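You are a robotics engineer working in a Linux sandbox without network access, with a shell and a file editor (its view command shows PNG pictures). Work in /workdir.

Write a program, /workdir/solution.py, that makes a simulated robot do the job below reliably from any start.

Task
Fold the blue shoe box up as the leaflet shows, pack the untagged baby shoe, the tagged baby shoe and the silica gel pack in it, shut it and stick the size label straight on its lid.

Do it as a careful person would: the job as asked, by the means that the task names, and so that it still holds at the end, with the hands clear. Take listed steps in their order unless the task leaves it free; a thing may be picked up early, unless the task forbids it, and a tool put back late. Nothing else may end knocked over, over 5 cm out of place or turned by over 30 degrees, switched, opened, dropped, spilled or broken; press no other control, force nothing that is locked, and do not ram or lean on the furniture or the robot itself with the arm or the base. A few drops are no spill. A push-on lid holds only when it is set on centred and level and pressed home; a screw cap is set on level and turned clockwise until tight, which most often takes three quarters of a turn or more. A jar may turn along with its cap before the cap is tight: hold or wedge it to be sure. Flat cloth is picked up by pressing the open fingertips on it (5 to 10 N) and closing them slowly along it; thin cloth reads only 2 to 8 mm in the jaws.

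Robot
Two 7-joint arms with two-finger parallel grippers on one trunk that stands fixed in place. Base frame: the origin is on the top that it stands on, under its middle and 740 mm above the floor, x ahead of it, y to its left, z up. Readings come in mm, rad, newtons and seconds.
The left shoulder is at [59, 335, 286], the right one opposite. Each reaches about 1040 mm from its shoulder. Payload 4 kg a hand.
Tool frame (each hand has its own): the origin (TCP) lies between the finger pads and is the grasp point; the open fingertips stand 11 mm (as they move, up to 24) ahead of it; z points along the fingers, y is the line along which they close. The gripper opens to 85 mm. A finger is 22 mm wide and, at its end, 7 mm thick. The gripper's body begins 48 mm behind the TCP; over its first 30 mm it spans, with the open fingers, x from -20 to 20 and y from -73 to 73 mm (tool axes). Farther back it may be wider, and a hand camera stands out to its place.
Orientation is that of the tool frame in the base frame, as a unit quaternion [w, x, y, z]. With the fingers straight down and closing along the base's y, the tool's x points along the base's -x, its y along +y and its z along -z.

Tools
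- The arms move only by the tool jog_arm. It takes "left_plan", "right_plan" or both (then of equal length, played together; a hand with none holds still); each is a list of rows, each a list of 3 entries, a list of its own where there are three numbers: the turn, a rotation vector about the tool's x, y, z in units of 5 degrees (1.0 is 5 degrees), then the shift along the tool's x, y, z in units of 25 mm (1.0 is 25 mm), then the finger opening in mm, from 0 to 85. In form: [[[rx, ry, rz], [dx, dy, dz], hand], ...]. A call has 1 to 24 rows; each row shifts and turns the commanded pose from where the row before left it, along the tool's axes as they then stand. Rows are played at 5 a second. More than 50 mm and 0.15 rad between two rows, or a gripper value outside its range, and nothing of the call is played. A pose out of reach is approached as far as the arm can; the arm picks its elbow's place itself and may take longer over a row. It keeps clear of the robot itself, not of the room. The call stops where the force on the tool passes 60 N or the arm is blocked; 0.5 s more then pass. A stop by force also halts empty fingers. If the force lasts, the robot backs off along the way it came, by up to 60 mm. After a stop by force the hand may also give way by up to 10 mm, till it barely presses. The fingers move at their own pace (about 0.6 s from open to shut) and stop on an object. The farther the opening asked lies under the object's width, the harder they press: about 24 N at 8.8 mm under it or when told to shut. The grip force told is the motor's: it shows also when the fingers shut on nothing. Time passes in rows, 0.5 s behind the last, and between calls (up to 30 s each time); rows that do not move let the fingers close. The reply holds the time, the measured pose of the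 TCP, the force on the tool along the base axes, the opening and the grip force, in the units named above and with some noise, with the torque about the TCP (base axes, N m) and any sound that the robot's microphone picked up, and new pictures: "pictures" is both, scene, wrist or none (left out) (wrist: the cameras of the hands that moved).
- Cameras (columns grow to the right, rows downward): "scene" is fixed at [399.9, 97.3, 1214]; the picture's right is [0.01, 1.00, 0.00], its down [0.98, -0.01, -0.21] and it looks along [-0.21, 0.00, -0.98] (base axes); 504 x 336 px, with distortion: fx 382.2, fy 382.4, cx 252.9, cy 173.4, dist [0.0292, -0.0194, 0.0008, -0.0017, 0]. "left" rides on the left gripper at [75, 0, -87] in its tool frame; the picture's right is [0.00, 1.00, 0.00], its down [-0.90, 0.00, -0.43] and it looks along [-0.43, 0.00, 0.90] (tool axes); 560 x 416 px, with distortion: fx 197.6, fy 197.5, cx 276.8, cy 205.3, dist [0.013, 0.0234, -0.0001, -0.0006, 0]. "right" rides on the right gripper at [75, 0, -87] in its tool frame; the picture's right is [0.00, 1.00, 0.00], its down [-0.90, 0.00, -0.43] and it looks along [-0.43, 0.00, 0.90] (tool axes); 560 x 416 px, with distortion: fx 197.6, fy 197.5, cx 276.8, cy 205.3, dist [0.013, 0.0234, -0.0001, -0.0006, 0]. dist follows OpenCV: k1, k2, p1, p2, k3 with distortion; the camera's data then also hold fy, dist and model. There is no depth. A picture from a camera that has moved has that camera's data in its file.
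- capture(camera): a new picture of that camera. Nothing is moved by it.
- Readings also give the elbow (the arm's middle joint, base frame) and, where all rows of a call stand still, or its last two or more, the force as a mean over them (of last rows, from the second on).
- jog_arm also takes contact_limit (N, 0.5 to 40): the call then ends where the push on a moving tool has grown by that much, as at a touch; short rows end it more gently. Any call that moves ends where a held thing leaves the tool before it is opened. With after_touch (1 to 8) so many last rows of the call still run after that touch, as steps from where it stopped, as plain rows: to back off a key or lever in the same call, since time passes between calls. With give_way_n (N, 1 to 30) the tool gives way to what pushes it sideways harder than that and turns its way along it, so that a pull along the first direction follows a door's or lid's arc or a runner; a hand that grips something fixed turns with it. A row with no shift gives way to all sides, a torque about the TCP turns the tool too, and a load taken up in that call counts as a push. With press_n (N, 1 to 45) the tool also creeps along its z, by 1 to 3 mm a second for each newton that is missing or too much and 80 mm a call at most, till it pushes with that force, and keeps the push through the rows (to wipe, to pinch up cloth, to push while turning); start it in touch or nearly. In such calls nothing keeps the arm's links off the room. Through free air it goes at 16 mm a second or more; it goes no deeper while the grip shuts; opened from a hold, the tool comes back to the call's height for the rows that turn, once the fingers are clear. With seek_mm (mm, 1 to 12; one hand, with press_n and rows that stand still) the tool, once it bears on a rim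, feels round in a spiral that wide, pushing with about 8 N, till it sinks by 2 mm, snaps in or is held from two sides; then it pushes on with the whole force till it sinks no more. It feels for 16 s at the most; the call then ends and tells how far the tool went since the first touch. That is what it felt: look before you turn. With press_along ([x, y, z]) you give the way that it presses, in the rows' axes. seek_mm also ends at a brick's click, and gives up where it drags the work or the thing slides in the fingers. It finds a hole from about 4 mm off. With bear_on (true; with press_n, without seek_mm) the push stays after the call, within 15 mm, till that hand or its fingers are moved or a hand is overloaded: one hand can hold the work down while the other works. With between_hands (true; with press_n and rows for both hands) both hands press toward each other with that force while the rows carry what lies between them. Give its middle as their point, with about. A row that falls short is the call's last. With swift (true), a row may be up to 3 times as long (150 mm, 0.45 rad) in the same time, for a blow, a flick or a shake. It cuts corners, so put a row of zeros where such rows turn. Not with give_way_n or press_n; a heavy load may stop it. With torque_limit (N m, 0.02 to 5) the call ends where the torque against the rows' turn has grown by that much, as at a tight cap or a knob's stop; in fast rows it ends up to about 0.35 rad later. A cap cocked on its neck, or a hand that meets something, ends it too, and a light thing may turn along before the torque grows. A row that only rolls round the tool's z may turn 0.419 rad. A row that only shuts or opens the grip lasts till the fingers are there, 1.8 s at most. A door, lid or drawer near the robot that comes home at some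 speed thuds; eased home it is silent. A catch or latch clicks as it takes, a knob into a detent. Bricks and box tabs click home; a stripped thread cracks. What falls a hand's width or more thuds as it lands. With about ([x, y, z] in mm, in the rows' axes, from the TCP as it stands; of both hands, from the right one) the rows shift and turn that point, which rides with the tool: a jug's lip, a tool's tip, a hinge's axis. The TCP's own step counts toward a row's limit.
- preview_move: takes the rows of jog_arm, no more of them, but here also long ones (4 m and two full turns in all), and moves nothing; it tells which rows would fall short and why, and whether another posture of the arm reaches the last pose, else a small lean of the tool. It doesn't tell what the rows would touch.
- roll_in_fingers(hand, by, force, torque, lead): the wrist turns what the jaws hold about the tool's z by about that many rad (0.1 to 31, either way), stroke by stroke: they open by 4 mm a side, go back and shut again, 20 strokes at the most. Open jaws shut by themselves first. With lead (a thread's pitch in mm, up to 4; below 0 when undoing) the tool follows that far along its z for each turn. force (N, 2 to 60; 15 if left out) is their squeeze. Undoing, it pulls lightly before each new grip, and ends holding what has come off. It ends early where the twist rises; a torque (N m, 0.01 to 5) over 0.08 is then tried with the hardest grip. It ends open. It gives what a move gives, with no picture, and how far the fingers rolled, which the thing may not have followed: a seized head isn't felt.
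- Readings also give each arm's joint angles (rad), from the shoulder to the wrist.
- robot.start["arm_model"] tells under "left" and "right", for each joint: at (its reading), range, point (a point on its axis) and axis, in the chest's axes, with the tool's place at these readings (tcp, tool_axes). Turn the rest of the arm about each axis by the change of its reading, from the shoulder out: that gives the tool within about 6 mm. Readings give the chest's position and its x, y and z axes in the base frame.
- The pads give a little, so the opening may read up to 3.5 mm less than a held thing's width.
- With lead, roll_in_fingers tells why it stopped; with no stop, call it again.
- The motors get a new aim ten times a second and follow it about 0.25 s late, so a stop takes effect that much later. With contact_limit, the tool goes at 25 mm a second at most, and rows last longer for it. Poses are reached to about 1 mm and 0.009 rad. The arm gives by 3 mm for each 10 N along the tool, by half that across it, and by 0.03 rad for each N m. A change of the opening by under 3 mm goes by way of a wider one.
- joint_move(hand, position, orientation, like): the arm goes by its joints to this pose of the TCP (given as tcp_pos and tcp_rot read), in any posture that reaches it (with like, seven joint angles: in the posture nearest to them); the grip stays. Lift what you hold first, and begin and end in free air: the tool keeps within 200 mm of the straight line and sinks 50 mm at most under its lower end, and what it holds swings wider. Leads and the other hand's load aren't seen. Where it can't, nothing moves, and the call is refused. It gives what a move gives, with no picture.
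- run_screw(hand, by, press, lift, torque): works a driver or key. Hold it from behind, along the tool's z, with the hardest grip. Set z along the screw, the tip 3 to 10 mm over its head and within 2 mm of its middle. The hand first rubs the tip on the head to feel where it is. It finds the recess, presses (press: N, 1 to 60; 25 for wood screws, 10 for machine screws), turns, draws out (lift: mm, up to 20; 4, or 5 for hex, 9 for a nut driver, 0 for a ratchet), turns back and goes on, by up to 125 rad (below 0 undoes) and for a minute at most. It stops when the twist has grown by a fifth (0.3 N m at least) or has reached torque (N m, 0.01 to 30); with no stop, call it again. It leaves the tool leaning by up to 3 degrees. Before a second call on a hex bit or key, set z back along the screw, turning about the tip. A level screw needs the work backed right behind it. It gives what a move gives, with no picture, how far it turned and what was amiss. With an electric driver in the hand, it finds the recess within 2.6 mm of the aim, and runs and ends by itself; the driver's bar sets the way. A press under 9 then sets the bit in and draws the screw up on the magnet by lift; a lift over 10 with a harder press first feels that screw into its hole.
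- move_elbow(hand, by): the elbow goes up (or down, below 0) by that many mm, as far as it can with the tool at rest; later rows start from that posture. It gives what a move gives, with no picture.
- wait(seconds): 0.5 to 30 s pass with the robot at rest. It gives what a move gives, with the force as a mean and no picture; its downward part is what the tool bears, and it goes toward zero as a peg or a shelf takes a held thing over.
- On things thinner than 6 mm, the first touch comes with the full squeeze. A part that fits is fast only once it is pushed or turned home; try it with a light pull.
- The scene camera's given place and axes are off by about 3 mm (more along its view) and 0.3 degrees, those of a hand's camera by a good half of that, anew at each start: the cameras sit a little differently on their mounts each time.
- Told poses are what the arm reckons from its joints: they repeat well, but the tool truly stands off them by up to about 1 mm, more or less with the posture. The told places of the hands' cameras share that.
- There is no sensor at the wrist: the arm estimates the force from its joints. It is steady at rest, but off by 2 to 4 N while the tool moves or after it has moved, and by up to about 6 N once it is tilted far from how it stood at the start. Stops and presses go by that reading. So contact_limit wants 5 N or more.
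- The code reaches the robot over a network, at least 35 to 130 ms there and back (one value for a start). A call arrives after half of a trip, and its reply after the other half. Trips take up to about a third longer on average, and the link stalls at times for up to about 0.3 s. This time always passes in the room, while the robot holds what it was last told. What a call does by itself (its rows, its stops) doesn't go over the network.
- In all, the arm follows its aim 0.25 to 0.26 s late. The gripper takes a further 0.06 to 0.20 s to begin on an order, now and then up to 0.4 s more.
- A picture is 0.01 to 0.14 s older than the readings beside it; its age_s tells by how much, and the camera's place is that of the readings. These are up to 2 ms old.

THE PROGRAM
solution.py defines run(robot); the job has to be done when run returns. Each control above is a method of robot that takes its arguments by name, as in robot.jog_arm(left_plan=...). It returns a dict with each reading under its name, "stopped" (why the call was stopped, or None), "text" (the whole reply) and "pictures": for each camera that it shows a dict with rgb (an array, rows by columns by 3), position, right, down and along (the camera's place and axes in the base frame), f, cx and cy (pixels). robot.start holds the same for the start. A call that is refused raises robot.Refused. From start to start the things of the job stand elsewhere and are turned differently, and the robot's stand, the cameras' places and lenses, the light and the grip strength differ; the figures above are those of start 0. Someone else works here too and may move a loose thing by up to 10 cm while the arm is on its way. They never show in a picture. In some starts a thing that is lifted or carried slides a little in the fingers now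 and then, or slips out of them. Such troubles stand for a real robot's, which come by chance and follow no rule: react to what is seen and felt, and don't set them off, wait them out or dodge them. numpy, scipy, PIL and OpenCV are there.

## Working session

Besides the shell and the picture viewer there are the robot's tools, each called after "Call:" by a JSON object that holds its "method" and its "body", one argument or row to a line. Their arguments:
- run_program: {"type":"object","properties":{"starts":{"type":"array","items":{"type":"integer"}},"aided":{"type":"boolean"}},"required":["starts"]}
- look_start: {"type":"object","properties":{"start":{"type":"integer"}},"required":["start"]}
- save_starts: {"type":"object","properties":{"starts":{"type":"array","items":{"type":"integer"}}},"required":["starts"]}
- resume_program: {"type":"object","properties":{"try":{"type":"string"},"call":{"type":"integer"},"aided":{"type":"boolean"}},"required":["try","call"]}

Start 0 reads:
time_s: 0.0
left_tcp_pos: [439.7, 546.6, 338.4]
left_tcp_rot: [0.0, 0.0, 1.0, 0.0]
left_ft_force: [0.0, 0.0, 0.0]
left_ft_torque: [0.0, 0.0, 0.0]
left_width: 85.2
left_gripper_force: 0.0
left_joint angles: [-0.175, 0.316, 0.496, 1.407, -0.148, 1.457, -2.475]
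left_elbow: [189.9, 359.0, 685.0]
right_tcp_pos: [375.0, 30.4, 344.2]
right_tcp_rot: [0.0, 0.0, 1.0, -0.001]
right_ft_force: [0.0, 0.0, 0.0]
right_ft_torque: [0.0, 0.0, 0.0]
right_width: 85.2
right_gripper_force: 0.1
right_joint angles: [0.867, 0.403, 0.028, 1.229, -0.01, 1.511, 2.3]
right_elbow: [171.0, -207.8, 672.9]
chest position: [0.1, -0.1, 285.8]
chest axes: [[1.0, -0.0004, 0.0], [0.0004, 1.0, 0.0], [0.0, 0.0, 1.0]]
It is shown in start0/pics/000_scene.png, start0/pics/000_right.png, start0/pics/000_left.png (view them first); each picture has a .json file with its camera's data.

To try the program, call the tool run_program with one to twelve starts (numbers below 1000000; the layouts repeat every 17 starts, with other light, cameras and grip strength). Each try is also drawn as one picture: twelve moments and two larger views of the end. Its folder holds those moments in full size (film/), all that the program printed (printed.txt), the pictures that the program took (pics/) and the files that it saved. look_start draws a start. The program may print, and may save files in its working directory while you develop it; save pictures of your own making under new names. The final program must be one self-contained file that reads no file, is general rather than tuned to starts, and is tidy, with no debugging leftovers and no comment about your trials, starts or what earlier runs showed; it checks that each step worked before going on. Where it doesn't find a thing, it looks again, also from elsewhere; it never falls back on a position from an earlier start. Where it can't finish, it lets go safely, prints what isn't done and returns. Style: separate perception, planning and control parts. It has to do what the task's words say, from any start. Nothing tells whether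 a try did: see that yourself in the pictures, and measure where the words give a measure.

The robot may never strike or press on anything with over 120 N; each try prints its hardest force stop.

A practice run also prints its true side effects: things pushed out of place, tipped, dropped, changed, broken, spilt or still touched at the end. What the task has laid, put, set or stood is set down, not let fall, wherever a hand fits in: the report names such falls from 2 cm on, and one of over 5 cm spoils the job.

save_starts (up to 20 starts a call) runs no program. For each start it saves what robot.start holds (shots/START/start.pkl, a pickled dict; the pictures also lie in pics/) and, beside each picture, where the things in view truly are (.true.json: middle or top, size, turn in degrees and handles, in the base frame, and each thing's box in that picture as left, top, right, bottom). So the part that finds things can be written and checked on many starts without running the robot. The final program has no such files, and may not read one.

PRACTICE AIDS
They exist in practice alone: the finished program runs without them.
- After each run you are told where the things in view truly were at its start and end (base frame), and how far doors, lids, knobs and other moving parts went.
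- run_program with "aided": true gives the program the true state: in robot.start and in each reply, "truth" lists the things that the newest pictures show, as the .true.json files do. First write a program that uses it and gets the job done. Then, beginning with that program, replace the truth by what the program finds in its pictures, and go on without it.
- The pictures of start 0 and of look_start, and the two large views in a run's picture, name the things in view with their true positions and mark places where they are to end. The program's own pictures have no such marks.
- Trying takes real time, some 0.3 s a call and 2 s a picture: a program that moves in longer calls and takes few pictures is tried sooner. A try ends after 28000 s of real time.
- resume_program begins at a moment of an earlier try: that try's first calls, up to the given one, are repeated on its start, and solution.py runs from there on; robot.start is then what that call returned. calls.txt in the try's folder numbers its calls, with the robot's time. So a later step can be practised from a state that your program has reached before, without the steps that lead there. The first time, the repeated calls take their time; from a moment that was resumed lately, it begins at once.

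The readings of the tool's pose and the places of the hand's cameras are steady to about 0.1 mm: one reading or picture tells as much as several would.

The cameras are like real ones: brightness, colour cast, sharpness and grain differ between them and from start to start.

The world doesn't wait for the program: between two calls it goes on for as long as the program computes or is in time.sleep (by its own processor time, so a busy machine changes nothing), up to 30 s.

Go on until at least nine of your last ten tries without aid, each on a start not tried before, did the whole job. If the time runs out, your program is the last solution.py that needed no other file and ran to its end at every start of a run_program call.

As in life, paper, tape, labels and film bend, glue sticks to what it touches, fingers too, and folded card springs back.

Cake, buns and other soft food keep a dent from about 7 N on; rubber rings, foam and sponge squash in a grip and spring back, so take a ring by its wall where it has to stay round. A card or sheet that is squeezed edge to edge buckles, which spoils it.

```bash
cd /workdir; ls -laR . | head -50; cat start0/pics/*.json; nproc; free -g; python3 -c "import cv2, scipy, numpy; print(cv2.__version__, scipy.__version__, numpy.__version__)"; python3 --version
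```

```text
.:
total 16
drwxr-xr-x  4 agent agent 4096 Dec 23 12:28 .
drwxr-xr-x 22 root  root  4096 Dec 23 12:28 ..
drwxr-xr-x  2 agent agent 4096 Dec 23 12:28 pics
drwxr-xr-x  3 agent agent 4096 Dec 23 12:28 start0

./pics:
total 8
drwxr-xr-x 2 agent agent 4096 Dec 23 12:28 .
drwxr-xr-x 4 agent agent 4096 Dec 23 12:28 ..

./start0:
total 12
drwxr-xr-x 3 agent agent 4096 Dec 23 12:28 .
drwxr-xr-x 4 agent agent 4096 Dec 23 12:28 ..
drwxr-xr-x 2 agent agent 4096 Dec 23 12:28 pics

./start0/pics:
total 932
drwxr-xr-x 2 agent agent   4096 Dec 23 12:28 .
drwxr-xr-x 3 agent agent   4096 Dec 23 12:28 ..
-rw-r--r-- 1 agent agent    269 Jan  1  1970 000_left.json
-rw-r--r-- 1 agent agent 342983 Jan  1  1970 000_left.png
-rw-r--r-- 1 agent agent    269 Jan  1  1970 000_right.json
-rw-r--r-- 1 agent agent 310915 Jan  1  1970 000_right.png
-rw-r--r-- 1 agent agent    270 Jan  1  1970 000_scene.json
-rw-r--r-- 1 agent agent 275730 Jan  1  1970 000_scene.png
{"position": [365.4, 546.7, 425.9], "right": [0.0004, 1.0, 0.0013], "down": [0.9031, -0.0009, 0.4293], "along": [0.4293, 0.001, -0.9031], "f": 197.6, "cx": 276.8, "cy": 205.3, "fy": 197.5, "dist": [0.013, 0.0234, -0.0001, -0.0006, 0], "model": "radial", "age_s": 0.038}{"position": [300.1, 30.8, 431.6], "right": [0.0009, 1.0, 0.0009], "down": [0.9033, -0.0012, 0.4291], "along": [0.4291, 0.0003, -0.9033], "f": 197.6, "cx": 276.8, "cy": 205.3, "fy": 197.5, "dist": [0.013, 0.0234, -0.0001, -0.0006, 0], "model": "radial", "age_s": 0.028}{"position": [399.9, 97.3, 1214.0], "right": [0.0064, 1.0, 0.0], "down": [0.9771, -0.0062, -0.2129], "along": [-0.2129, 0.0014, -0.9771], "f": 382.2, "cx": 252.9, "cy": 173.4, "fy": 382.4, "dist": [0.0292, -0.0194, 0.0008, -0.0017, 0], "model": "radial", "age_s": 0.069}2
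               total        used        free      shared  buff/cache   available
Mem:               3           0           3           0           0           3
Swap:              0           0           0
4.12.0 1.16.1 2.3.5
Python 3.13.15
```

View /workdir/start0/pics/000_scene.png

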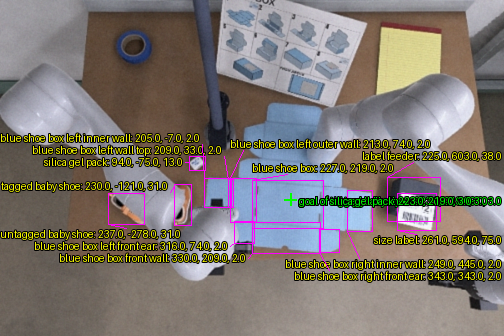

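View /workdir/start0/pics/000_right.png

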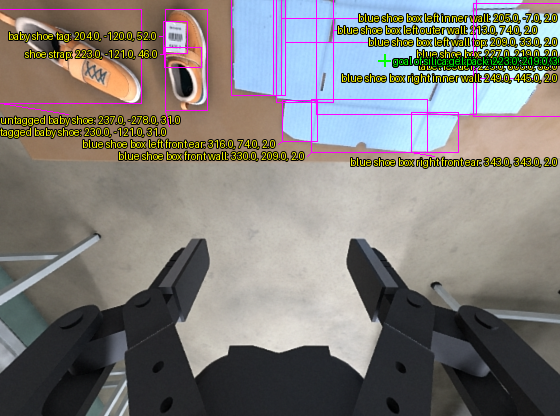

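View /workdir/start0/pics/000_left.png

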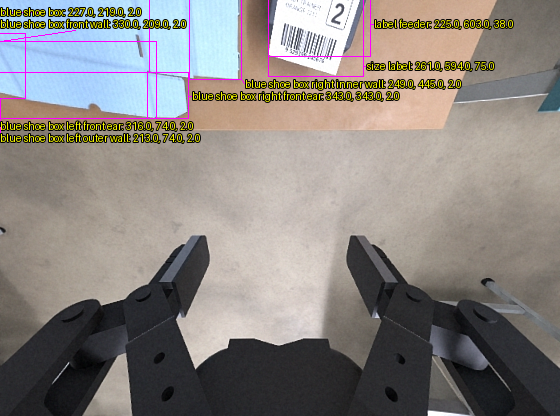

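Call:
{"method": "save_starts", "body": {
  "starts": [0,1,2,3,4,5,6,7,8,9,10,11,12,13,14,15,16]
}}

```text
shots/0: start.pkl, pics/000_scene.true.json, pics/000_right.true.json, pics/000_left.true.json
shots/1: start.pkl, pics/000_scene.true.json, pics/000_right.true.json, pics/000_left.true.json
shots/2: start.pkl, pics/000_scene.true.json, pics/000_right.true.json, pics/000_left.true.json
shots/3: start.pkl, pics/000_scene.true.json, pics/000_right.true.json, pics/000_left.true.json
shots/4: start.pkl, pics/000_scene.true.json, pics/000_right.true.json, pics/000_left.true.json
shots/5: start.pkl, pics/000_scene.true.json, pics/000_right.true.json, pics/000_left.true.json
shots/6: start.pkl, pics/000_scene.true.json, pics/000_right.true.json, pics/000_left.true.json
shots/7: start.pkl, pics/000_scene.true.json, pics/000_right.true.json, pics/000_left.true.json
shots/8: start.pkl, pics/000_scene.true.json, pics/000_right.true.json, pics/000_left.true.json
shots/9: start.pkl, pics/000_scene.true.json, pics/000_right.true.json, pics/000_left.true.json
shots/10: start.pkl, pics/000_scene.true.json, pics/000_right.true.json, pics/000_left.true.json
shots/11: start.pkl, pics/000_scene.true.json, pics/000_right.true.json, pics/000_left.true.json
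shots/12: start.pkl, pics/000_scene.true.json, pics/000_right.true.json, pics/000_left.true.json
shots/13: start.pkl, pics/000_scene.true.json, pics/000_right.true.json, pics/000_left.true.json
shots/14: start.pkl, pics/000_scene.true.json, pics/000_right.true.json, pics/000_left.true.json
shots/15: start.pkl, pics/000_scene.true.json, pics/000_right.true.json, pics/000_left.true.json
shots/16: start.pkl, pics/000_scene.true.json, pics/000_right.true.json, pics/000_left.true.json
```

```bash
cd /workdir; ls shots/0 shots/0/pics; cat shots/0/pics/000_scene.true.json; echo; python3 -c "
import pickle
d=pickle.load(open('shots/0/start.pkl','rb'))
for k,v in d.items():
    if k=='pictures':
        for c,p in v.items(): print(c,{a:(b if a!='rgb' else b.shape) for a,b in p.items()})
    else: print(k,repr(v))
"
```

```text
shots/0:
pics
start.pkl

shots/0/pics:
000_left.json
000_left.png
000_left.true.json
000_right.json
000_right.png
000_right.true.json
000_scene.json
000_scene.png
000_scene.true.json
{"time_s": 0.0, "things": [{"name": "blue shoe box", "centre": [227.0, 219.0, 2.0], "size": [216.0, 133.0, 3.0], "yaw": 84.0, "tilt": 0, "foot_top_z": [0.0, 3.0], "box": [252, 180, 323, 228]}, {"name": "untagged baby shoe", "centre": [237.0, -278.0, 31.0], "size": [54.0, 135.0, 62.0], "yaw": -35.0, "tilt": 0, "foot_top_z": [0.0, 62.0], "box": [108, 193, 144, 224]}, {"name": "blue shoe box inside", "top": [223.0, 219.0, 3.0], "size": [172.0, 106.0], "yaw": 84.0}, {"name": "tagged baby shoe", "centre": [230.0, -121.0, 31.0], "size": [54.0, 135.0, 62.0], "yaw": 86.0, "tilt": 0, "foot_top_z": [0.0, 62.0], "box": [174, 184, 191, 225]}, {"name": "silica gel pack", "centre": [94.0, -75.0, 13.0], "size": [40.0, 30.0, 25.0], "yaw": 128.0, "tilt": 0, "foot_top_z": [0.0, 25.0], "box": [189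, 156, 205, 170]}, {"name": "size label", "centre": [261.0, 594.0, 75.0], "size": [102.0, 92.0, 0.0], "yaw": 76.0, "tilt": 0, "foot_top_z": [74.0, 76.0], "box": [397, 193, 436, 230]}, {"name": "blue shoe box left front ear", "centre": [316.0, 74.0, 2.0], "handles": [[310.0, 51.0, 2.0]], "moves": "turns", "axis": [-1.0, 0.1, 0.0], "pivot": [321.0, 104.0, 2.0], "now": -0.0, "shut_open": [90.0, 0.0], "box": [234, 221, 254, 243]}, {"name": "shoe strap", "centre": [223.0, -121.0, 46.0], "handles": [[228.0, -97.0, 33.0]], "moves": "turns", "axis": [1.0, -0.06, 0.0], "pivot": [225.0, -144.0, 30.0], "now": -0.0, "shut_open": [0.0, 110.0]}, {"name": "baby shoe tag", "centre": [204.0, -120.0, 52.0], "moves": "turns", "axis": [-0.45, 0.03, 0.89], "pivot": [188.0, -119.0, 44.0], "now": -0.0, "shut_open": [-10.0, 30.0]}, {"name": "label feeder", "centre": [225.0, 603.0, 38.0], "size": [120.0, 118.0, 75.0], "yaw": 76.0, "tilt": 0, "foot_top_z": [0.0, 75.0], "box": [387, 177, 440, 221]}, {"name": "blue shoe box left wall top", "centre": [209.0, 33.0, 2.0], "moves": "turns", "axis": [-1.0, 0.1, 0.0], "pivot": [209.0, 37.0, 2.0], "now": 0.0, "shut_open": [90.0, 0.0], "box": [228, 179, 233, 207]}, {"name": "blue shoe box left outer wall", "centre": [213.0, 74.0, 2.0], "moves": "turns", "axis": [-1.0, 0.1, 0.0], "pivot": [216.0, 111.0, 2.0], "now": -0.0, "shut_open": [90.0, 0.0], "box": [230, 178, 256, 222]}, {"name": "blue shoe box left inner wall", "centre": [205.0, -7.0, 2.0], "handles": [[202.0, -36.0, 2.0]], "moves": "turns", "axis": [-1.0, 0.1, 0.0], "pivot": [208.0, 30.0, 2.0], "now": 0.0, "shut_open": [90.0, 0.0], "box": [204, 178, 231, 207]}, {"name": "blue shoe box front wall", "centre": [330.0, 209.0, 2.0], "moves": "turns", "axis": [-0.1, -1.0, 0.0], "pivot": [293.0, 212.0, 2.0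], "now": 0.0, "shut_open": [90.0, 0.0], "box": [252, 222, 320, 253]}, {"name": "blue shoe box right inner wall", "centre": [249.0, 445.0, 2.0], "handles": [[252.0, 474.0, 2.0]], "moves": "turns", "axis": [1.0, -0.1, 0.0], "pivot": [246.0, 408.0, 2.0], "now": 0.0, "shut_open": [90.0, 0.0], "box": [347, 190, 372, 231]}, {"name": "blue shoe box right front ear", "centre": [343.0, 343.0, 2.0], "handles": [[341.0, 368.0, 2.0]], "moves": "turns", "axis": [1.0, -0.1, 0.0], "pivot": [342.0, 313.0, 2.0], "now": -0.0, "shut_open": [90.0, 0.0], "box": [319, 229, 339, 252]}]}
stopped None
text 'time_s: 0.0\nleft_tcp_pos: [439.7, 546.6, 338.4]\nleft_tcp_rot: [0.0, 0.0, 1.0, 0.0]\nleft_ft_force: [0.0, 0.0, 0.0]\nleft_ft_torque: [0.0, 0.0, 0.0]\nleft_width: 85.2\nleft_gripper_force: 0.0\nleft_joint angles: [-0.175, 0.316, 0.496, 1.407, -0.148, 1.457, -2.475]\nleft_elbow: [189.9, 359.0, 685.0]\nright_tcp_pos: [375.0, 30.4, 344.2]\nright_tcp_rot: [0.0, 0.0, 1.0, -0.001]\nright_ft_force: [0.0, 0.0, 0.0]\nright_ft_torque: [0.0, 0.0, 0.0]\nright_width: 85.2\nright_gripper_force: 0.1\nright_joint angles: [0.867, 0.403, 0.028, 1.229, -0.01, 1.511, 2.3]\nright_elbow: [171.0, -207.8, 672.9]\nchest position: [0.1, -0.1, 285.8]\nchest axes: [[1.0, -0.0004, 0.0], [0.0004, 1.0, 0.0], [0.0, 0.0, 1.0]]'
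time_s 0.0
left_tcp_pos [439.7, 546.6, 338.4]
left_tcp_rot [0.0, 0.0, 1.0, 0.0]
left_ft_force [0.0, 0.0, 0.0]
left_ft_torque [0.0, 0.0, 0.0]
left_width 85.2
left_gripper_force 0.0
left_joint angles [-0.175, 0.316, 0.496, 1.407, -0.148, 1.457, -2.475]
left_elbow [189.9, 359.0, 685.0]
right_tcp_pos [375.0, 30.4, 344.2]
right_tcp_rot [0.0, 0.0, 1.0, -0.001]
right_ft_force [0.0, 0.0, 0.0]
right_ft_torque [0.0, 0.0, 0.0]
right_width 85.2
right_gripper_force 0.1
right_joint angles [0.867, 0.403, 0.028, 1.229, -0.01, 1.511, 2.3]
right_elbow [171.0, -207.8, 672.9]
chest position [0.1, -0.1, 285.8]
chest axes [[1.0, -0.0004, 0.0], [0.0004, 1.0, 0.0], [0.0, 0.0, 1.0]]
scene {'position': array([ 399.9,   97.3, 1214. ]), 'right': array([0.0064, 1.    , 0.    ]), 'down': array([ 0.9771, -0.0062, -0.2129]), 'along': array([-0.2129,  0.0014, -0.9771]), 'f': 382.2, 'cx': 252.9, 'cy': 173.4, 'fy': 382.4, 'dist': array([ 0.0292, -0.0194,  0.0008, -0.0017,  0.    ]), 'model': 'radial', 'age_s': 0.069, 'rgb': (336, 504, 3)}
right {'position': array([300.1,  30.8, 431.6]), 'right': array([9.e-04, 1.e+00, 9.e-04]), 'down': array([ 0.9033, -0.0012,  0.4291]), 'along': array([ 4.291e-01,  3.000e-04, -9.033e-01]), 'f': 197.6, 'cx': 276.8, 'cy': 205.3, 'fy': 197.5, 'dist': array([ 0.013 ,  0.0234, -0.0001, -0.0006,  0.    ]), 'model': 'radial', 'age_s': 0.028, 'rgb': (416, 560, 3)}
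left {'position': array([365.4, 546.7, 425.9]), 'right': array([4.0e-04, 1.0e+00, 1.3e-03]), 'down': array([ 9.031e-01, -9.000e-04,  4.293e-01]), 'along': array([ 0.4293,  0.001 , -0.9031]), 'f': 197.6, 'cx': 276.8, 'cy': 205.3, 'fy': 197.5, 'dist': array([ 0.013 ,  0.0234, -0.0001, -0.0006,  0.    ]), 'model': 'radial', 'age_s': 0.038, 'rgb': (416, 560, 3)}
arm_model {'left': {'at': [-0.17418, 0.31538, 0.49602, 1.40726, -0.14905, 1.45648, -2.47505], 'range': [[-3.05433, 3.05433], [-2.19911, 2.19911], [-3.05433, 3.05433], [0.03491, 2.53073], [-3.05433, 3.05433], [-2.04204, 2.04204], [-3.05433, 3.05433]], 'point': [[60.0, 330.0, -128.3], [59.1, 335.3, 0.0], [122.2, 352.9, 200.0], [190.3, 359.2, 399.1], [356.9, 482.2, 374.3], [439.7, 547.1, 362.2], [439.7, 547.0, 194.8]], 'axis': [[0.0, 0.0, -1.0], [-0.1733, 0.9849, 0.0], [0.3055, 0.0538, 0.9507], [-0.5981, 0.7877, 0.1476], [0.7808, 0.6143, -0.1143], [-0.6183, 0.7859, 0.0001], [-0.0003, -0.0002, -1.0]], 'slides': [False, False, False, False, False, False, False], 'tcp': [439.7, 546.9, 52.7], 'tool_axes': [[-1.0, -0.0001, 0.0003], [-0.0001, 1.0, -0.0002], [-0.0003, -0.0002, -1.0]]}, 'right': {'at': [0.86743, 0.403, 0.02775, 1.22871, -0.01065, 1.51146, 2.30017], 'range': [[-3.05433, 3.05433], [-2.19911, 2.19911], [-3.05433, 3.05433], [0.03491, 2.53073], [-3.05433, 3.05433], [-2.04204, 2.04204], [-3.05433, 3.05433]], 'point': [[60.0, -330.0, -128.3], [64.1, -333.5, 0.0], [122.3, -274.7, 193.6], [170.9, -207.5, 387.0], [304.9, -48.2, 374.3], [375.2, 30.7, 367.9], [375.0, 30.7, 200.4]], 'axis': [[0.0, 0.0, 1.0], [-0.7626, 0.6468, 0.0], [-0.2537, -0.2991, -0.9199], [-0.7458, 0.6661, -0.0109], [-0.6654, -0.744, 0.0607], [-0.7454, 0.6666, -0.0002], [0.0007, 0.0011, 1.0]], 'slides': [False, False, False, False, False, False, False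], 'tcp': [374.9, 30.5, 58.4], 'tool_axes': [[-1.0, 0.0004, 0.0007], [0.0004, 1.0, -0.0011], [-0.0007, -0.0011, -1.0]]}}
```

```bash
cd /workdir; mkdir -p v; python3 -c "
import pickle,cv2,numpy as np
ims=[]
for s in range(17):
    d=pickle.load(open(f'shots/{s}/start.pkl','rb'))
    im=d['pictures']['scene']['rgb'][:,:,::-1].copy()
    cv2.putText(im,str(s),(5,20),0,0.7,(0,0,255),2)
    ims.append(im)
ims.append(ims[0]*0)
cv2.imwrite('v/a.png',np.vstack([np.hstack(ims[i*3:i*3+3]) for i in range(3)]))
cv2.imwrite('v/b.png',np.vstack([np.hstack(ims[i*3:i*3+3]) for i in range(3,6)]))
cv2.imwrite('v/c.png',cv2.resize(ims[0],None,fx=3.5,fy=3.5,interpolation=cv2.INTER_CUBIC))
"
```

```text
(no output)
```

View /workdir/v/a.png

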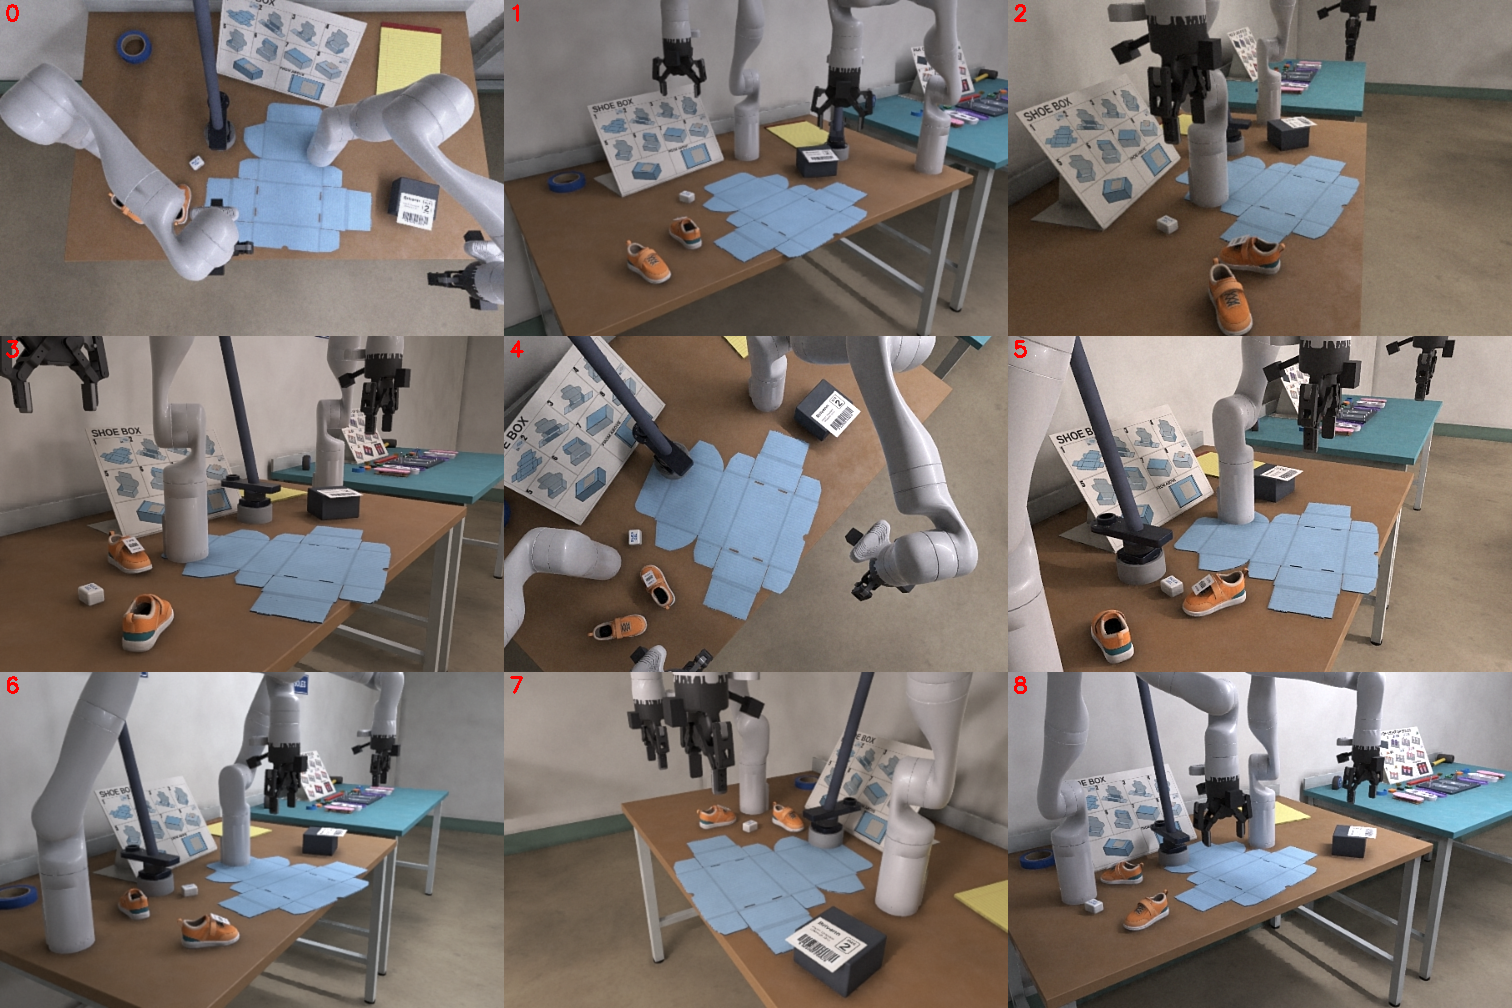

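View /workdir/v/b.png

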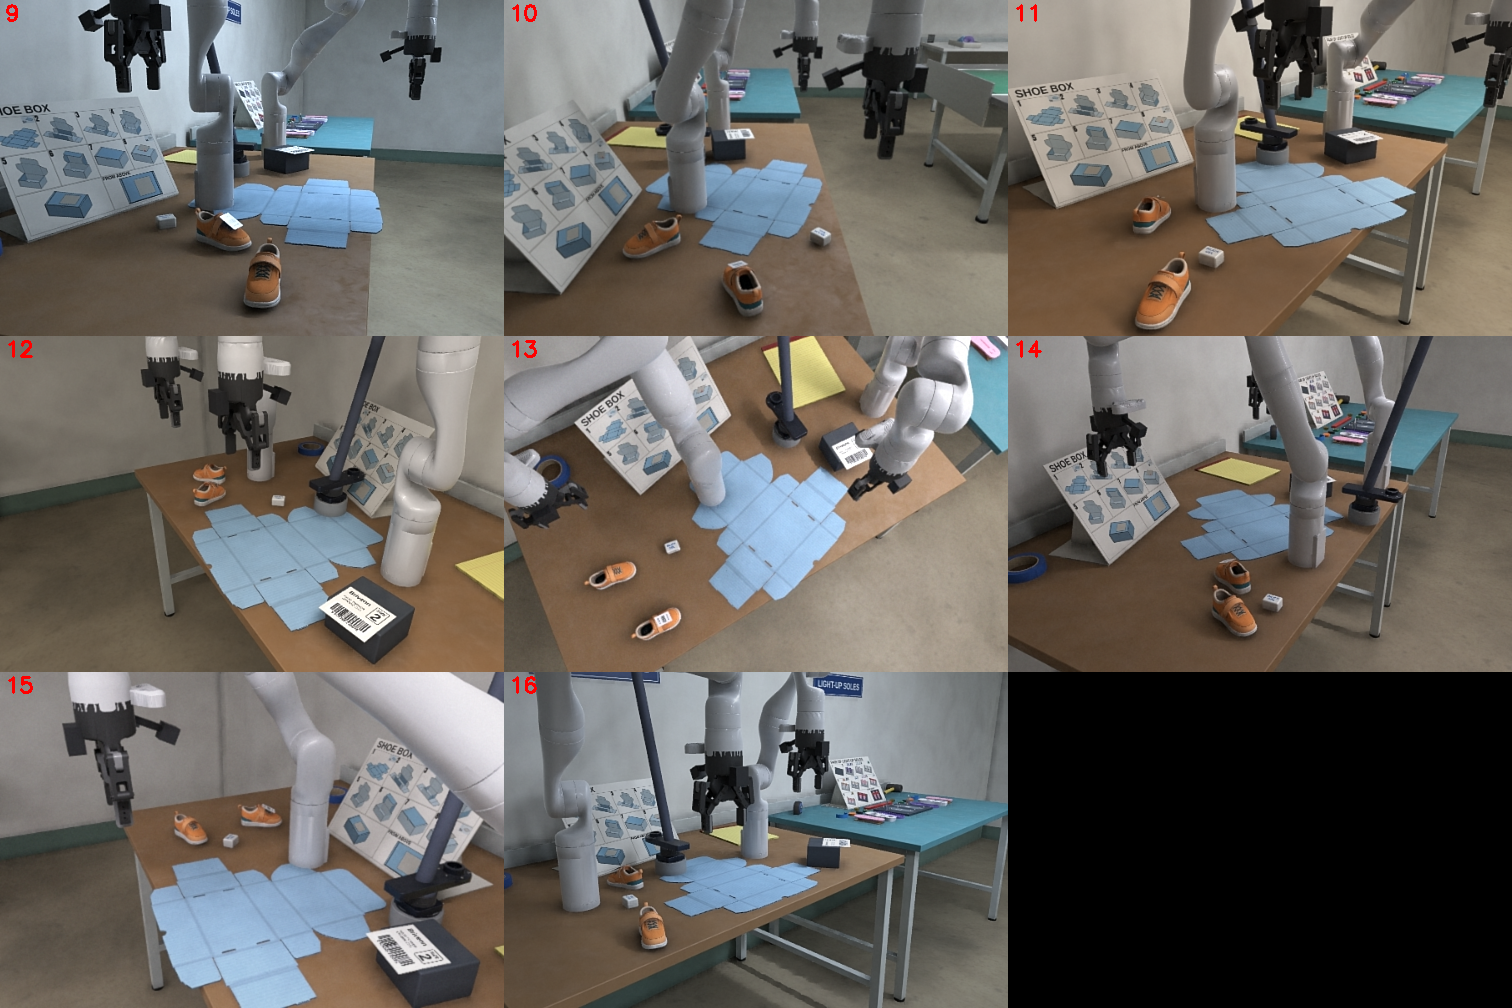

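View /workdir/v/c.png

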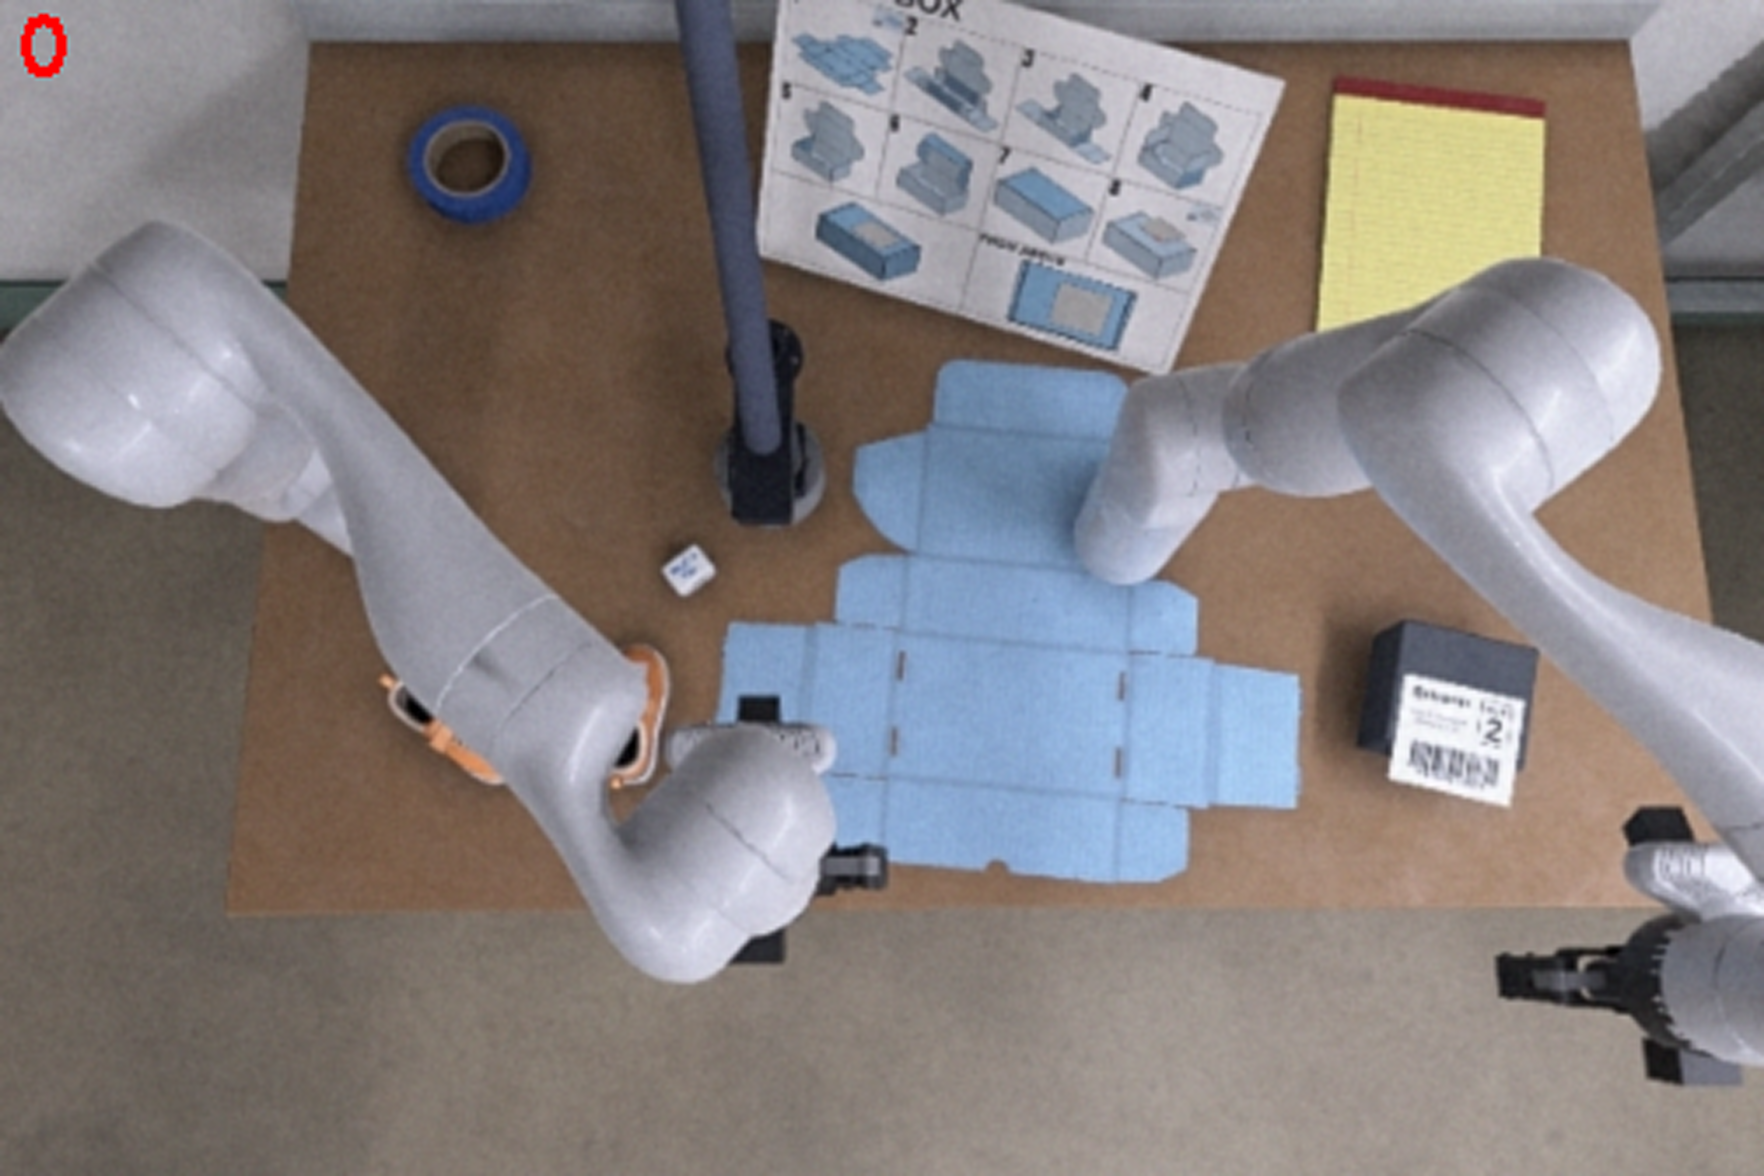

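```bash
cd /workdir; cat > lay.py <<'E'
import json,pickle,numpy as np
for s in range(17):
    T={}
    for c in ['scene','left','right']:
        for t in json.load(open(f'shots/{s}/pics/000_{c}.true.json'))['things']: T[t['name']]=t
    d=pickle.load(open(f'shots/{s}/start.pkl','rb'))
    print('==',s,'L',d['left_tcp_pos'],d['left_tcp_rot'],'R',d['right_tcp_pos'],d['right_tcp_rot'],'chest',d['chest position'], 'bases',d['arm_model']['left']['point'][0],d['arm_model']['right']['point'][0])
    for n,t in T.items():
        if 'moves' not in t: print('   ',n,t.get('centre',t.get('top')),t['size'],t['yaw'])
E
python3 lay.py
```

```text
== 0 L [439.7, 546.6, 338.4] [0.0, 0.0, 1.0, 0.0] R [375.0, 30.4, 344.2] [0.0, 0.0, 1.0, -0.001] chest [0.1, -0.1, 285.8] bases [60.0, 330.0, -128.3] [60.0, -330.0, -128.3]
    blue shoe box [227.0, 219.0, 2.0] [216.0, 133.0, 3.0] 84.0
    untagged baby shoe [237.0, -278.0, 31.0] [54.0, 135.0, 62.0] -35.0
    blue shoe box inside [223.0, 219.0, 3.0] [172.0, 106.0] 84.0
    tagged baby shoe [230.0, -121.0, 31.0] [54.0, 135.0, 62.0] 86.0
    silica gel pack [94.0, -75.0, 13.0] [40.0, 30.0, 25.0] 128.0
    size label [261.0, 594.0, 75.0] [102.0, 92.0, 0.0] 76.0
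    label feeder [225.0, 603.0, 38.0] [120.0, 118.0, 75.0] 76.0
== 1 L [543.2, 8.4, 305.4] [0.0, 0.0, 1.0, 0.0] R [455.2, -431.9, 344.3] [0.001, -0.001, 1.0, -0.001] chest [0.2, -0.1, 285.8] bases [60.0, 330.0, -128.3] [60.0, -330.0, -128.3]
    blue shoe box [480.0, -92.0, 2.0] [216.0, 133.0, 3.0] 144.0
    untagged baby shoe [803.0, -417.0, 31.0] [54.0, 135.0, 62.0] -26.0
    blue shoe box inside [478.0, -95.0, 3.0] [172.0, 106.0] 144.0
    tagged baby shoe [653.0, -372.0, 31.0] [54.0, 135.0, 62.0] 136.0
    silica gel pack [444.0, -440.0, 13.0] [40.0, 30.0, 25.0] -110.0
    size label [184.0, -48.0, 75.0] [102.0, 92.0, 0.0] 110.0
== 2 L [372.6, -53.6, 338.6] [0.0, 0.0, 1.0, -0.001] R [169.2, -662.7, 319.0] [0.001, 0.0, 1.0, -0.001] chest [0.0, 0.0, 285.9] bases [60.0, 330.0, -128.3] [60.0, -330.0, -128.3]
    blue shoe box [267.0, -253.0, 2.0] [216.0, 133.0, 3.0] 76.0
    untagged baby shoe [228.0, -683.0, 31.0] [54.0, 135.0, 62.0] -142.0
    blue shoe box inside [263.0, -252.0, 3.0] [172.0, 106.0] 76.0
    tagged baby shoe [235.0, -560.0, 31.0] [54.0, 135.0, 62.0] 87.0
    silica gel pack [16.0, -487.0, 13.0] [40.0, 30.0, 25.0] -23.0
    size label [212.0, 137.0, 75.0] [102.0, 92.0, 0.0] 127.0
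    label feeder [182.0, 115.0, 38.0] [120.0, 118.0, 75.0] 127.0
== 3 L [372.0, -53.5, 278.9] [0.0, 0.001, 1.0, 0.0] R [167.7, -662.7, 337.7] [0.0, 0.0, 1.0, 0.0] chest [0.2, -0.1, 286.0] bases [60.0, 330.0, -128.3] [60.0, -330.0, -128.3]
    blue shoe box [314.0, -191.0, 2.0] [216.0, 133.0, 3.0] 107.0
    untagged baby shoe [249.0, -605.0, 31.0] [54.0, 135.0, 62.0] 30.0
    blue shoe box inside [310.0, -193.0, 3.0] [172.0, 106.0] 107.0
    tagged baby shoe [0.0, -446.0, 31.0] [54.0, 135.0, 62.0] -98.0
    silica gel pack [86.0, -591.0, 13.0] [40.0, 30.0, 25.0] -9.0
    size label [185.0, 157.0, 75.0] [102.0, 92.0, 0.0] 53.0
== 4 L [573.5, 85.7, 264.5] [0.0, 0.0, 1.0, 0.0] R [432.1, -329.7, 282.9] [0.0, 0.001, 1.0, 0.0] chest [0.1, 0.1, 285.9] bases [60.0, 330.0, -128.3] [60.0, -330.0, -128.3]
    blue shoe box [291.0, 38.0, 2.0] [216.0, 133.0, 3.0] 112.0
    untagged baby shoe [218.0, -415.0, 31.0] [54.0, 135.0, 62.0] -36.0
    blue shoe box inside [287.0, 37.0, 3.0] [172.0, 106.0] 112.0
    tagged baby shoe [217.0, -276.0, 31.0] [54.0, 135.0, 62.0] 77.0
    silica gel pack [75.0, -224.0, 13.0] [40.0, 30.0, 25.0] 137.0
    size label [256.0, 393.0, 75.0] [102.0, 92.0, 0.0] 90.0
== 5 L [477.5, 506.7, 339.3] [0.001, 0.0, 1.0, -0.002] R [374.9, 35.5, 332.8] [0.001, 0.0, 1.0, 0.0] chest [0.1, 0.1, 285.8] bases [60.0, 330.0, -128.3] [60.0, -330.0, -128.3]
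    blue shoe box [313.0, 265.0, 2.0] [216.0, 133.0, 3.0] 101.0
    untagged baby shoe [97.0, -198.0, 31.0] [54.0, 135.0, 62.0] 58.0
    blue shoe box inside [309.0, 264.0, 3.0] [172.0, 106.0] 101.0
    tagged baby shoe [204.0, -29.0, 31.0] [54.0, 135.0, 62.0] 141.0
    silica gel pack [101.0, -33.0, 13.0] [40.0, 30.0, 25.0] -21.0
    size label [108.0, 531.0, 75.0] [102.0, 92.0, 0.0] 83.0
== 6 L [460.0, 562.3, 275.6] [0.0, 0.0, 1.0, 0.0] R [372.9, 52.7, 271.3] [0.0, 0.0, 1.0, 0.0] chest [-0.1, 0.1, 285.9] bases [60.0, 330.0, -128.3] [60.0, -330.0, -128.3]
    blue shoe box [338.0, 244.0, 2.0] [216.0, 133.0, 3.0] 74.0
    untagged baby shoe [55.0, -139.0, 31.0] [54.0, 135.0, 62.0] 65.0
    blue shoe box inside [334.0, 245.0, 3.0] [172.0, 106.0] 74.0
    tagged baby shoe [313.0, -176.0, 31.0] [54.0, 135.0, 62.0] -44.0
    silica gel pack [102.0, 23.0, 13.0] [40.0, 30.0, 25.0] 57.0
    size label [286.0, 624.0, 75.0] [102.0, 92.0, 0.0] 101.0
    label feeder [249.0, 616.0, 38.0] [120.0, 118.0, 75.0] 101.0
== 7 L [475.4, 263.8, 340.5] [0.002, -0.001, 1.0, 0.002] R [427.0, -169.6, 260.4] [0.0, 0.0, 1.0, 0.0] chest [-0.2, 0.0, 285.8] bases [60.0, 330.0, -128.3] [60.0, -330.0, -128.3]
    blue shoe box [313.0, 76.0, 2.0] [216.0, 133.0, 3.0] 87.0
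    untagged baby shoe [32.0, -156.0, 31.0] [54.0, 135.0, 62.0] 10.0
    blue shoe box inside [309.0, 76.0, 3.0] [172.0, 106.0] 87.0
    tagged baby shoe [222.0, -278.0, 31.0] [54.0, 135.0, 62.0] 92.0
    silica gel pack [152.0, -185.0, 13.0] [40.0, 30.0, 25.0] 16.0
    size label [341.0, 421.0, 75.0] [102.0, 92.0, 0.0] 102.0
== 8 L [475.0, 360.8, 263.8] [0.001, 0.001, 1.0, 0.0] R [449.7, -96.2, 240.9] [0.0, 0.001, 1.0, 0.0] chest [0.3, -0.0, 285.8] bases [60.0, 330.0, -128.3] [60.0, -330.0, -128.3]
    blue shoe box [247.0, 144.0, 2.0] [216.0, 133.0, 3.0] 99.0
    untagged baby shoe [296.0, -234.0, 31.0] [54.0, 135.0, 62.0] -168.0
    blue shoe box inside [243.0, 144.0, 3.0] [172.0, 106.0] 99.0
    tagged baby shoe [36.0, -191.0, 31.0] [54.0, 135.0, 62.0] 136.0
    silica gel pack [160.0, -324.0, 13.0] [40.0, 30.0, 25.0] -162.0
    size label [335.0, 554.0, 75.0] [102.0, 92.0, 0.0] 126.0
    label feeder [305.0, 532.0, 38.0] [120.0, 118.0, 75.0] 126.0
== 9 L [536.5, -86.0, 277.5] [0.0, 0.0, 1.0, 0.0] R [66.3, -680.2, 318.7] [0.0, 0.0, 1.0, 0.0] chest [-0.1, -0.0, 285.8] bases [60.0, 330.0, -128.3] [60.0, -330.0, -128.3]
    blue shoe box [326.0, -256.0, 2.0] [216.0, 133.0, 3.0] 93.0
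    untagged baby shoe [289.0, -712.0, 31.0] [54.0, 135.0, 62.0] -173.0
    blue shoe box inside [322.0, -256.0, 3.0] [172.0, 106.0] 93.0
    tagged baby shoe [157.0, -555.0, 31.0] [54.0, 135.0, 62.0] -108.0
    silica gel pack [9.0, -506.0, 13.0] [40.0, 30.0, 25.0] 41.0
    size label [186.0, 102.0, 75.0] [102.0, 92.0, 0.0] 57.0
== 10 L [376.0, -7.7, 259.3] [0.0, 0.001, 1.0, 0.0] R [444.6, -629.8, 297.9] [0.0, 0.0, 1.0, 0.0] chest [0.0, -0.1, 285.8] bases [60.0, 330.0, -128.3] [60.0, -330.0, -128.3]
    blue shoe box [258.0, -279.0, 2.0] [216.0, 133.0, 3.0] 71.0
    untagged baby shoe [18.0, -518.0, 31.0] [54.0, 135.0, 62.0] 124.0
    blue shoe box inside [254.0, -277.0, 3.0] [172.0, 106.0] 71.0
    tagged baby shoe [225.0, -663.0, 31.0] [54.0, 135.0, 62.0] 25.0
    silica gel pack [392.0, -486.0, 13.0] [40.0, 30.0, 25.0] 136.0
    size label [167.0, 49.0, 75.0] [102.0, 92.0, 0.0] 102.0
    label feeder [131.0, 41.0, 38.0] [120.0, 118.0, 75.0] 102.0
== 11 L [576.7, -49.4, 274.0] [0.0, 0.0, 1.0, 0.0] R [374.2, -518.6, 336.8] [0.0, -0.001, 1.0, 0.0] chest [0.0, -0.1, 285.9] bases [60.0, 330.0, -128.3] [60.0, -330.0, -128.3]
    blue shoe box [263.0, -201.0, 2.0] [216.0, 133.0, 3.0] 63.0
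    untagged baby shoe [236.0, -665.0, 31.0] [54.0, 135.0, 62.0] -163.0
    blue shoe box inside [260.0, -199.0, 3.0] [172.0, 106.0] 63.0
    tagged baby shoe [0.0, -484.0, 31.0] [54.0, 135.0, 62.0] 23.0
    silica gel pack [215.0, -531.0, 13.0] [40.0, 30.0, 25.0] 6.0
    size label [215.0, 152.0, 75.0] [102.0, 92.0, 0.0] 64.0
== 12 L [414.9, 197.6, 323.3] [0.001, 0.001, 1.0, 0.0] R [431.3, -159.7, 307.9] [0.0, 0.0, 1.0, 0.0] chest [-0.0, -0.1, 285.8] bases [60.0, 330.0, -128.3] [60.0, -330.0, -128.3]
    blue shoe box [308.0, 91.0, 2.0] [216.0, 133.0, 3.0] 86.0
    untagged baby shoe [233.0, -392.0, 31.0] [54.0, 135.0, 62.0] -143.0
    blue shoe box inside [304.0, 91.0, 3.0] [172.0, 106.0] 86.0
    tagged baby shoe [299.0, -250.0, 31.0] [54.0, 135.0, 62.0] 113.0
    silica gel pack [119.0, -111.0, 13.0] [40.0, 30.0, 25.0] 140.0
    size label [301.0, 424.0, 75.0] [102.0, 92.0, 0.0] 99.0
== 13 L [375.1, -31.2, 334.4] [0.0, 0.001, 1.0, 0.0] R [61.7, -676.5, 310.6] [0.0, 0.0, 1.0, 0.0] chest [-0.1, -0.0, 285.7] bases [60.0, 330.0, -128.3] [60.0, -330.0, -128.3]
    blue shoe box [293.0, -202.0, 2.0] [216.0, 133.0, 3.0] 106.0
    untagged baby shoe [151.0, -710.0, 31.0] [54.0, 135.0, 62.0] -5.0
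    blue shoe box inside [289.0, -203.0, 3.0] [172.0, 106.0] 106.0
    tagged baby shoe [346.0, -654.0, 31.0] [54.0, 135.0, 62.0] -1.0
    silica gel pack [161.0, -519.0, 13.0] [40.0, 30.0, 25.0] 80.0
    size label [193.0, 122.0, 75.0] [102.0, 92.0, 0.0] 87.0
    label feeder [156.0, 125.0, 38.0] [120.0, 118.0, 75.0] 87.0
== 14 L [446.0, 595.3, 279.7] [0.0, 0.0, 1.0, 0.001] R [375.8, 2.7, 306.7] [0.0, 0.0, 1.0, 0.0] chest [-0.1, 0.1, 285.7] bases [60.0, 330.0, -128.3] [60.0, -330.0, -128.3]
    blue shoe box [238.0, 221.0, 2.0] [216.0, 133.0, 3.0] -119.0
    untagged baby shoe [86.0, 656.0, 31.0] [54.0, 135.0, 62.0] 72.0
    blue shoe box inside [242.0, 219.0, 3.0] [172.0, 106.0] -119.0
    tagged baby shoe [166.0, 528.0, 31.0] [54.0, 135.0, 62.0] -116.0
    silica gel pack [33.0, 569.0, 13.0] [40.0, 30.0, 25.0] -177.0
    size label [206.0, -90.0, 75.0] [102.0, 92.0, 0.0] -126.0
    leaflet [638.0, 436.0, 133.0] [420.0, 193.0, 265.0] -77.0
    label feeder [236.0, -112.0, 38.0] [120.0, 118.0, 75.0] -126.0
== 15 L [536.8, -83.0, 314.4] [0.001, 0.0, 1.0, -0.001] R [492.3, -593.4, 241.3] [0.0, 0.001, 1.0, -0.001] chest [-0.1, 0.0, 285.7] bases [60.0, 330.0, -128.3] [60.0, -330.0, -128.3]
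    blue shoe box [338.0, -176.0, 2.0] [216.0, 133.0, 3.0] 88.0
    untagged baby shoe [293.0, -594.0, 31.0] [54.0, 135.0, 62.0] 19.0
    blue shoe box inside [334.0, -176.0, 3.0] [172.0, 106.0] 88.0
    tagged baby shoe [67.0, -599.0, 31.0] [54.0, 135.0, 62.0] 65.0
    silica gel pack [204.0, -498.0, 13.0] [40.0, 30.0, 25.0] -139.0
    size label [139.0, 118.0, 75.0] [102.0, 92.0, 0.0] 81.0
== 16 L [434.6, 151.7, 309.1] [0.002, 0.0, 1.0, -0.002] R [501.9, -208.3, 273.2] [0.0, 0.0, 1.0, 0.0] chest [-0.1, 0.1, 285.6] bases [60.0, 330.0, -128.3] [60.0, -330.0, -128.3]
    blue shoe box [276.0, 90.0, 2.0] [216.0, 133.0, 3.0] 88.0
    untagged baby shoe [356.0, -306.0, 31.0] [54.0, 135.0, 62.0] -113.0
    blue shoe box inside [272.0, 90.0, 3.0] [172.0, 106.0] 88.0
    tagged baby shoe [11.0, -168.0, 31.0] [54.0, 135.0, 62.0] 103.0
    silica gel pack [157.0, -242.0, 13.0] [40.0, 30.0, 25.0] 171.0
    size label [327.0, 458.0, 75.0] [102.0, 92.0, 0.0] 124.0
```

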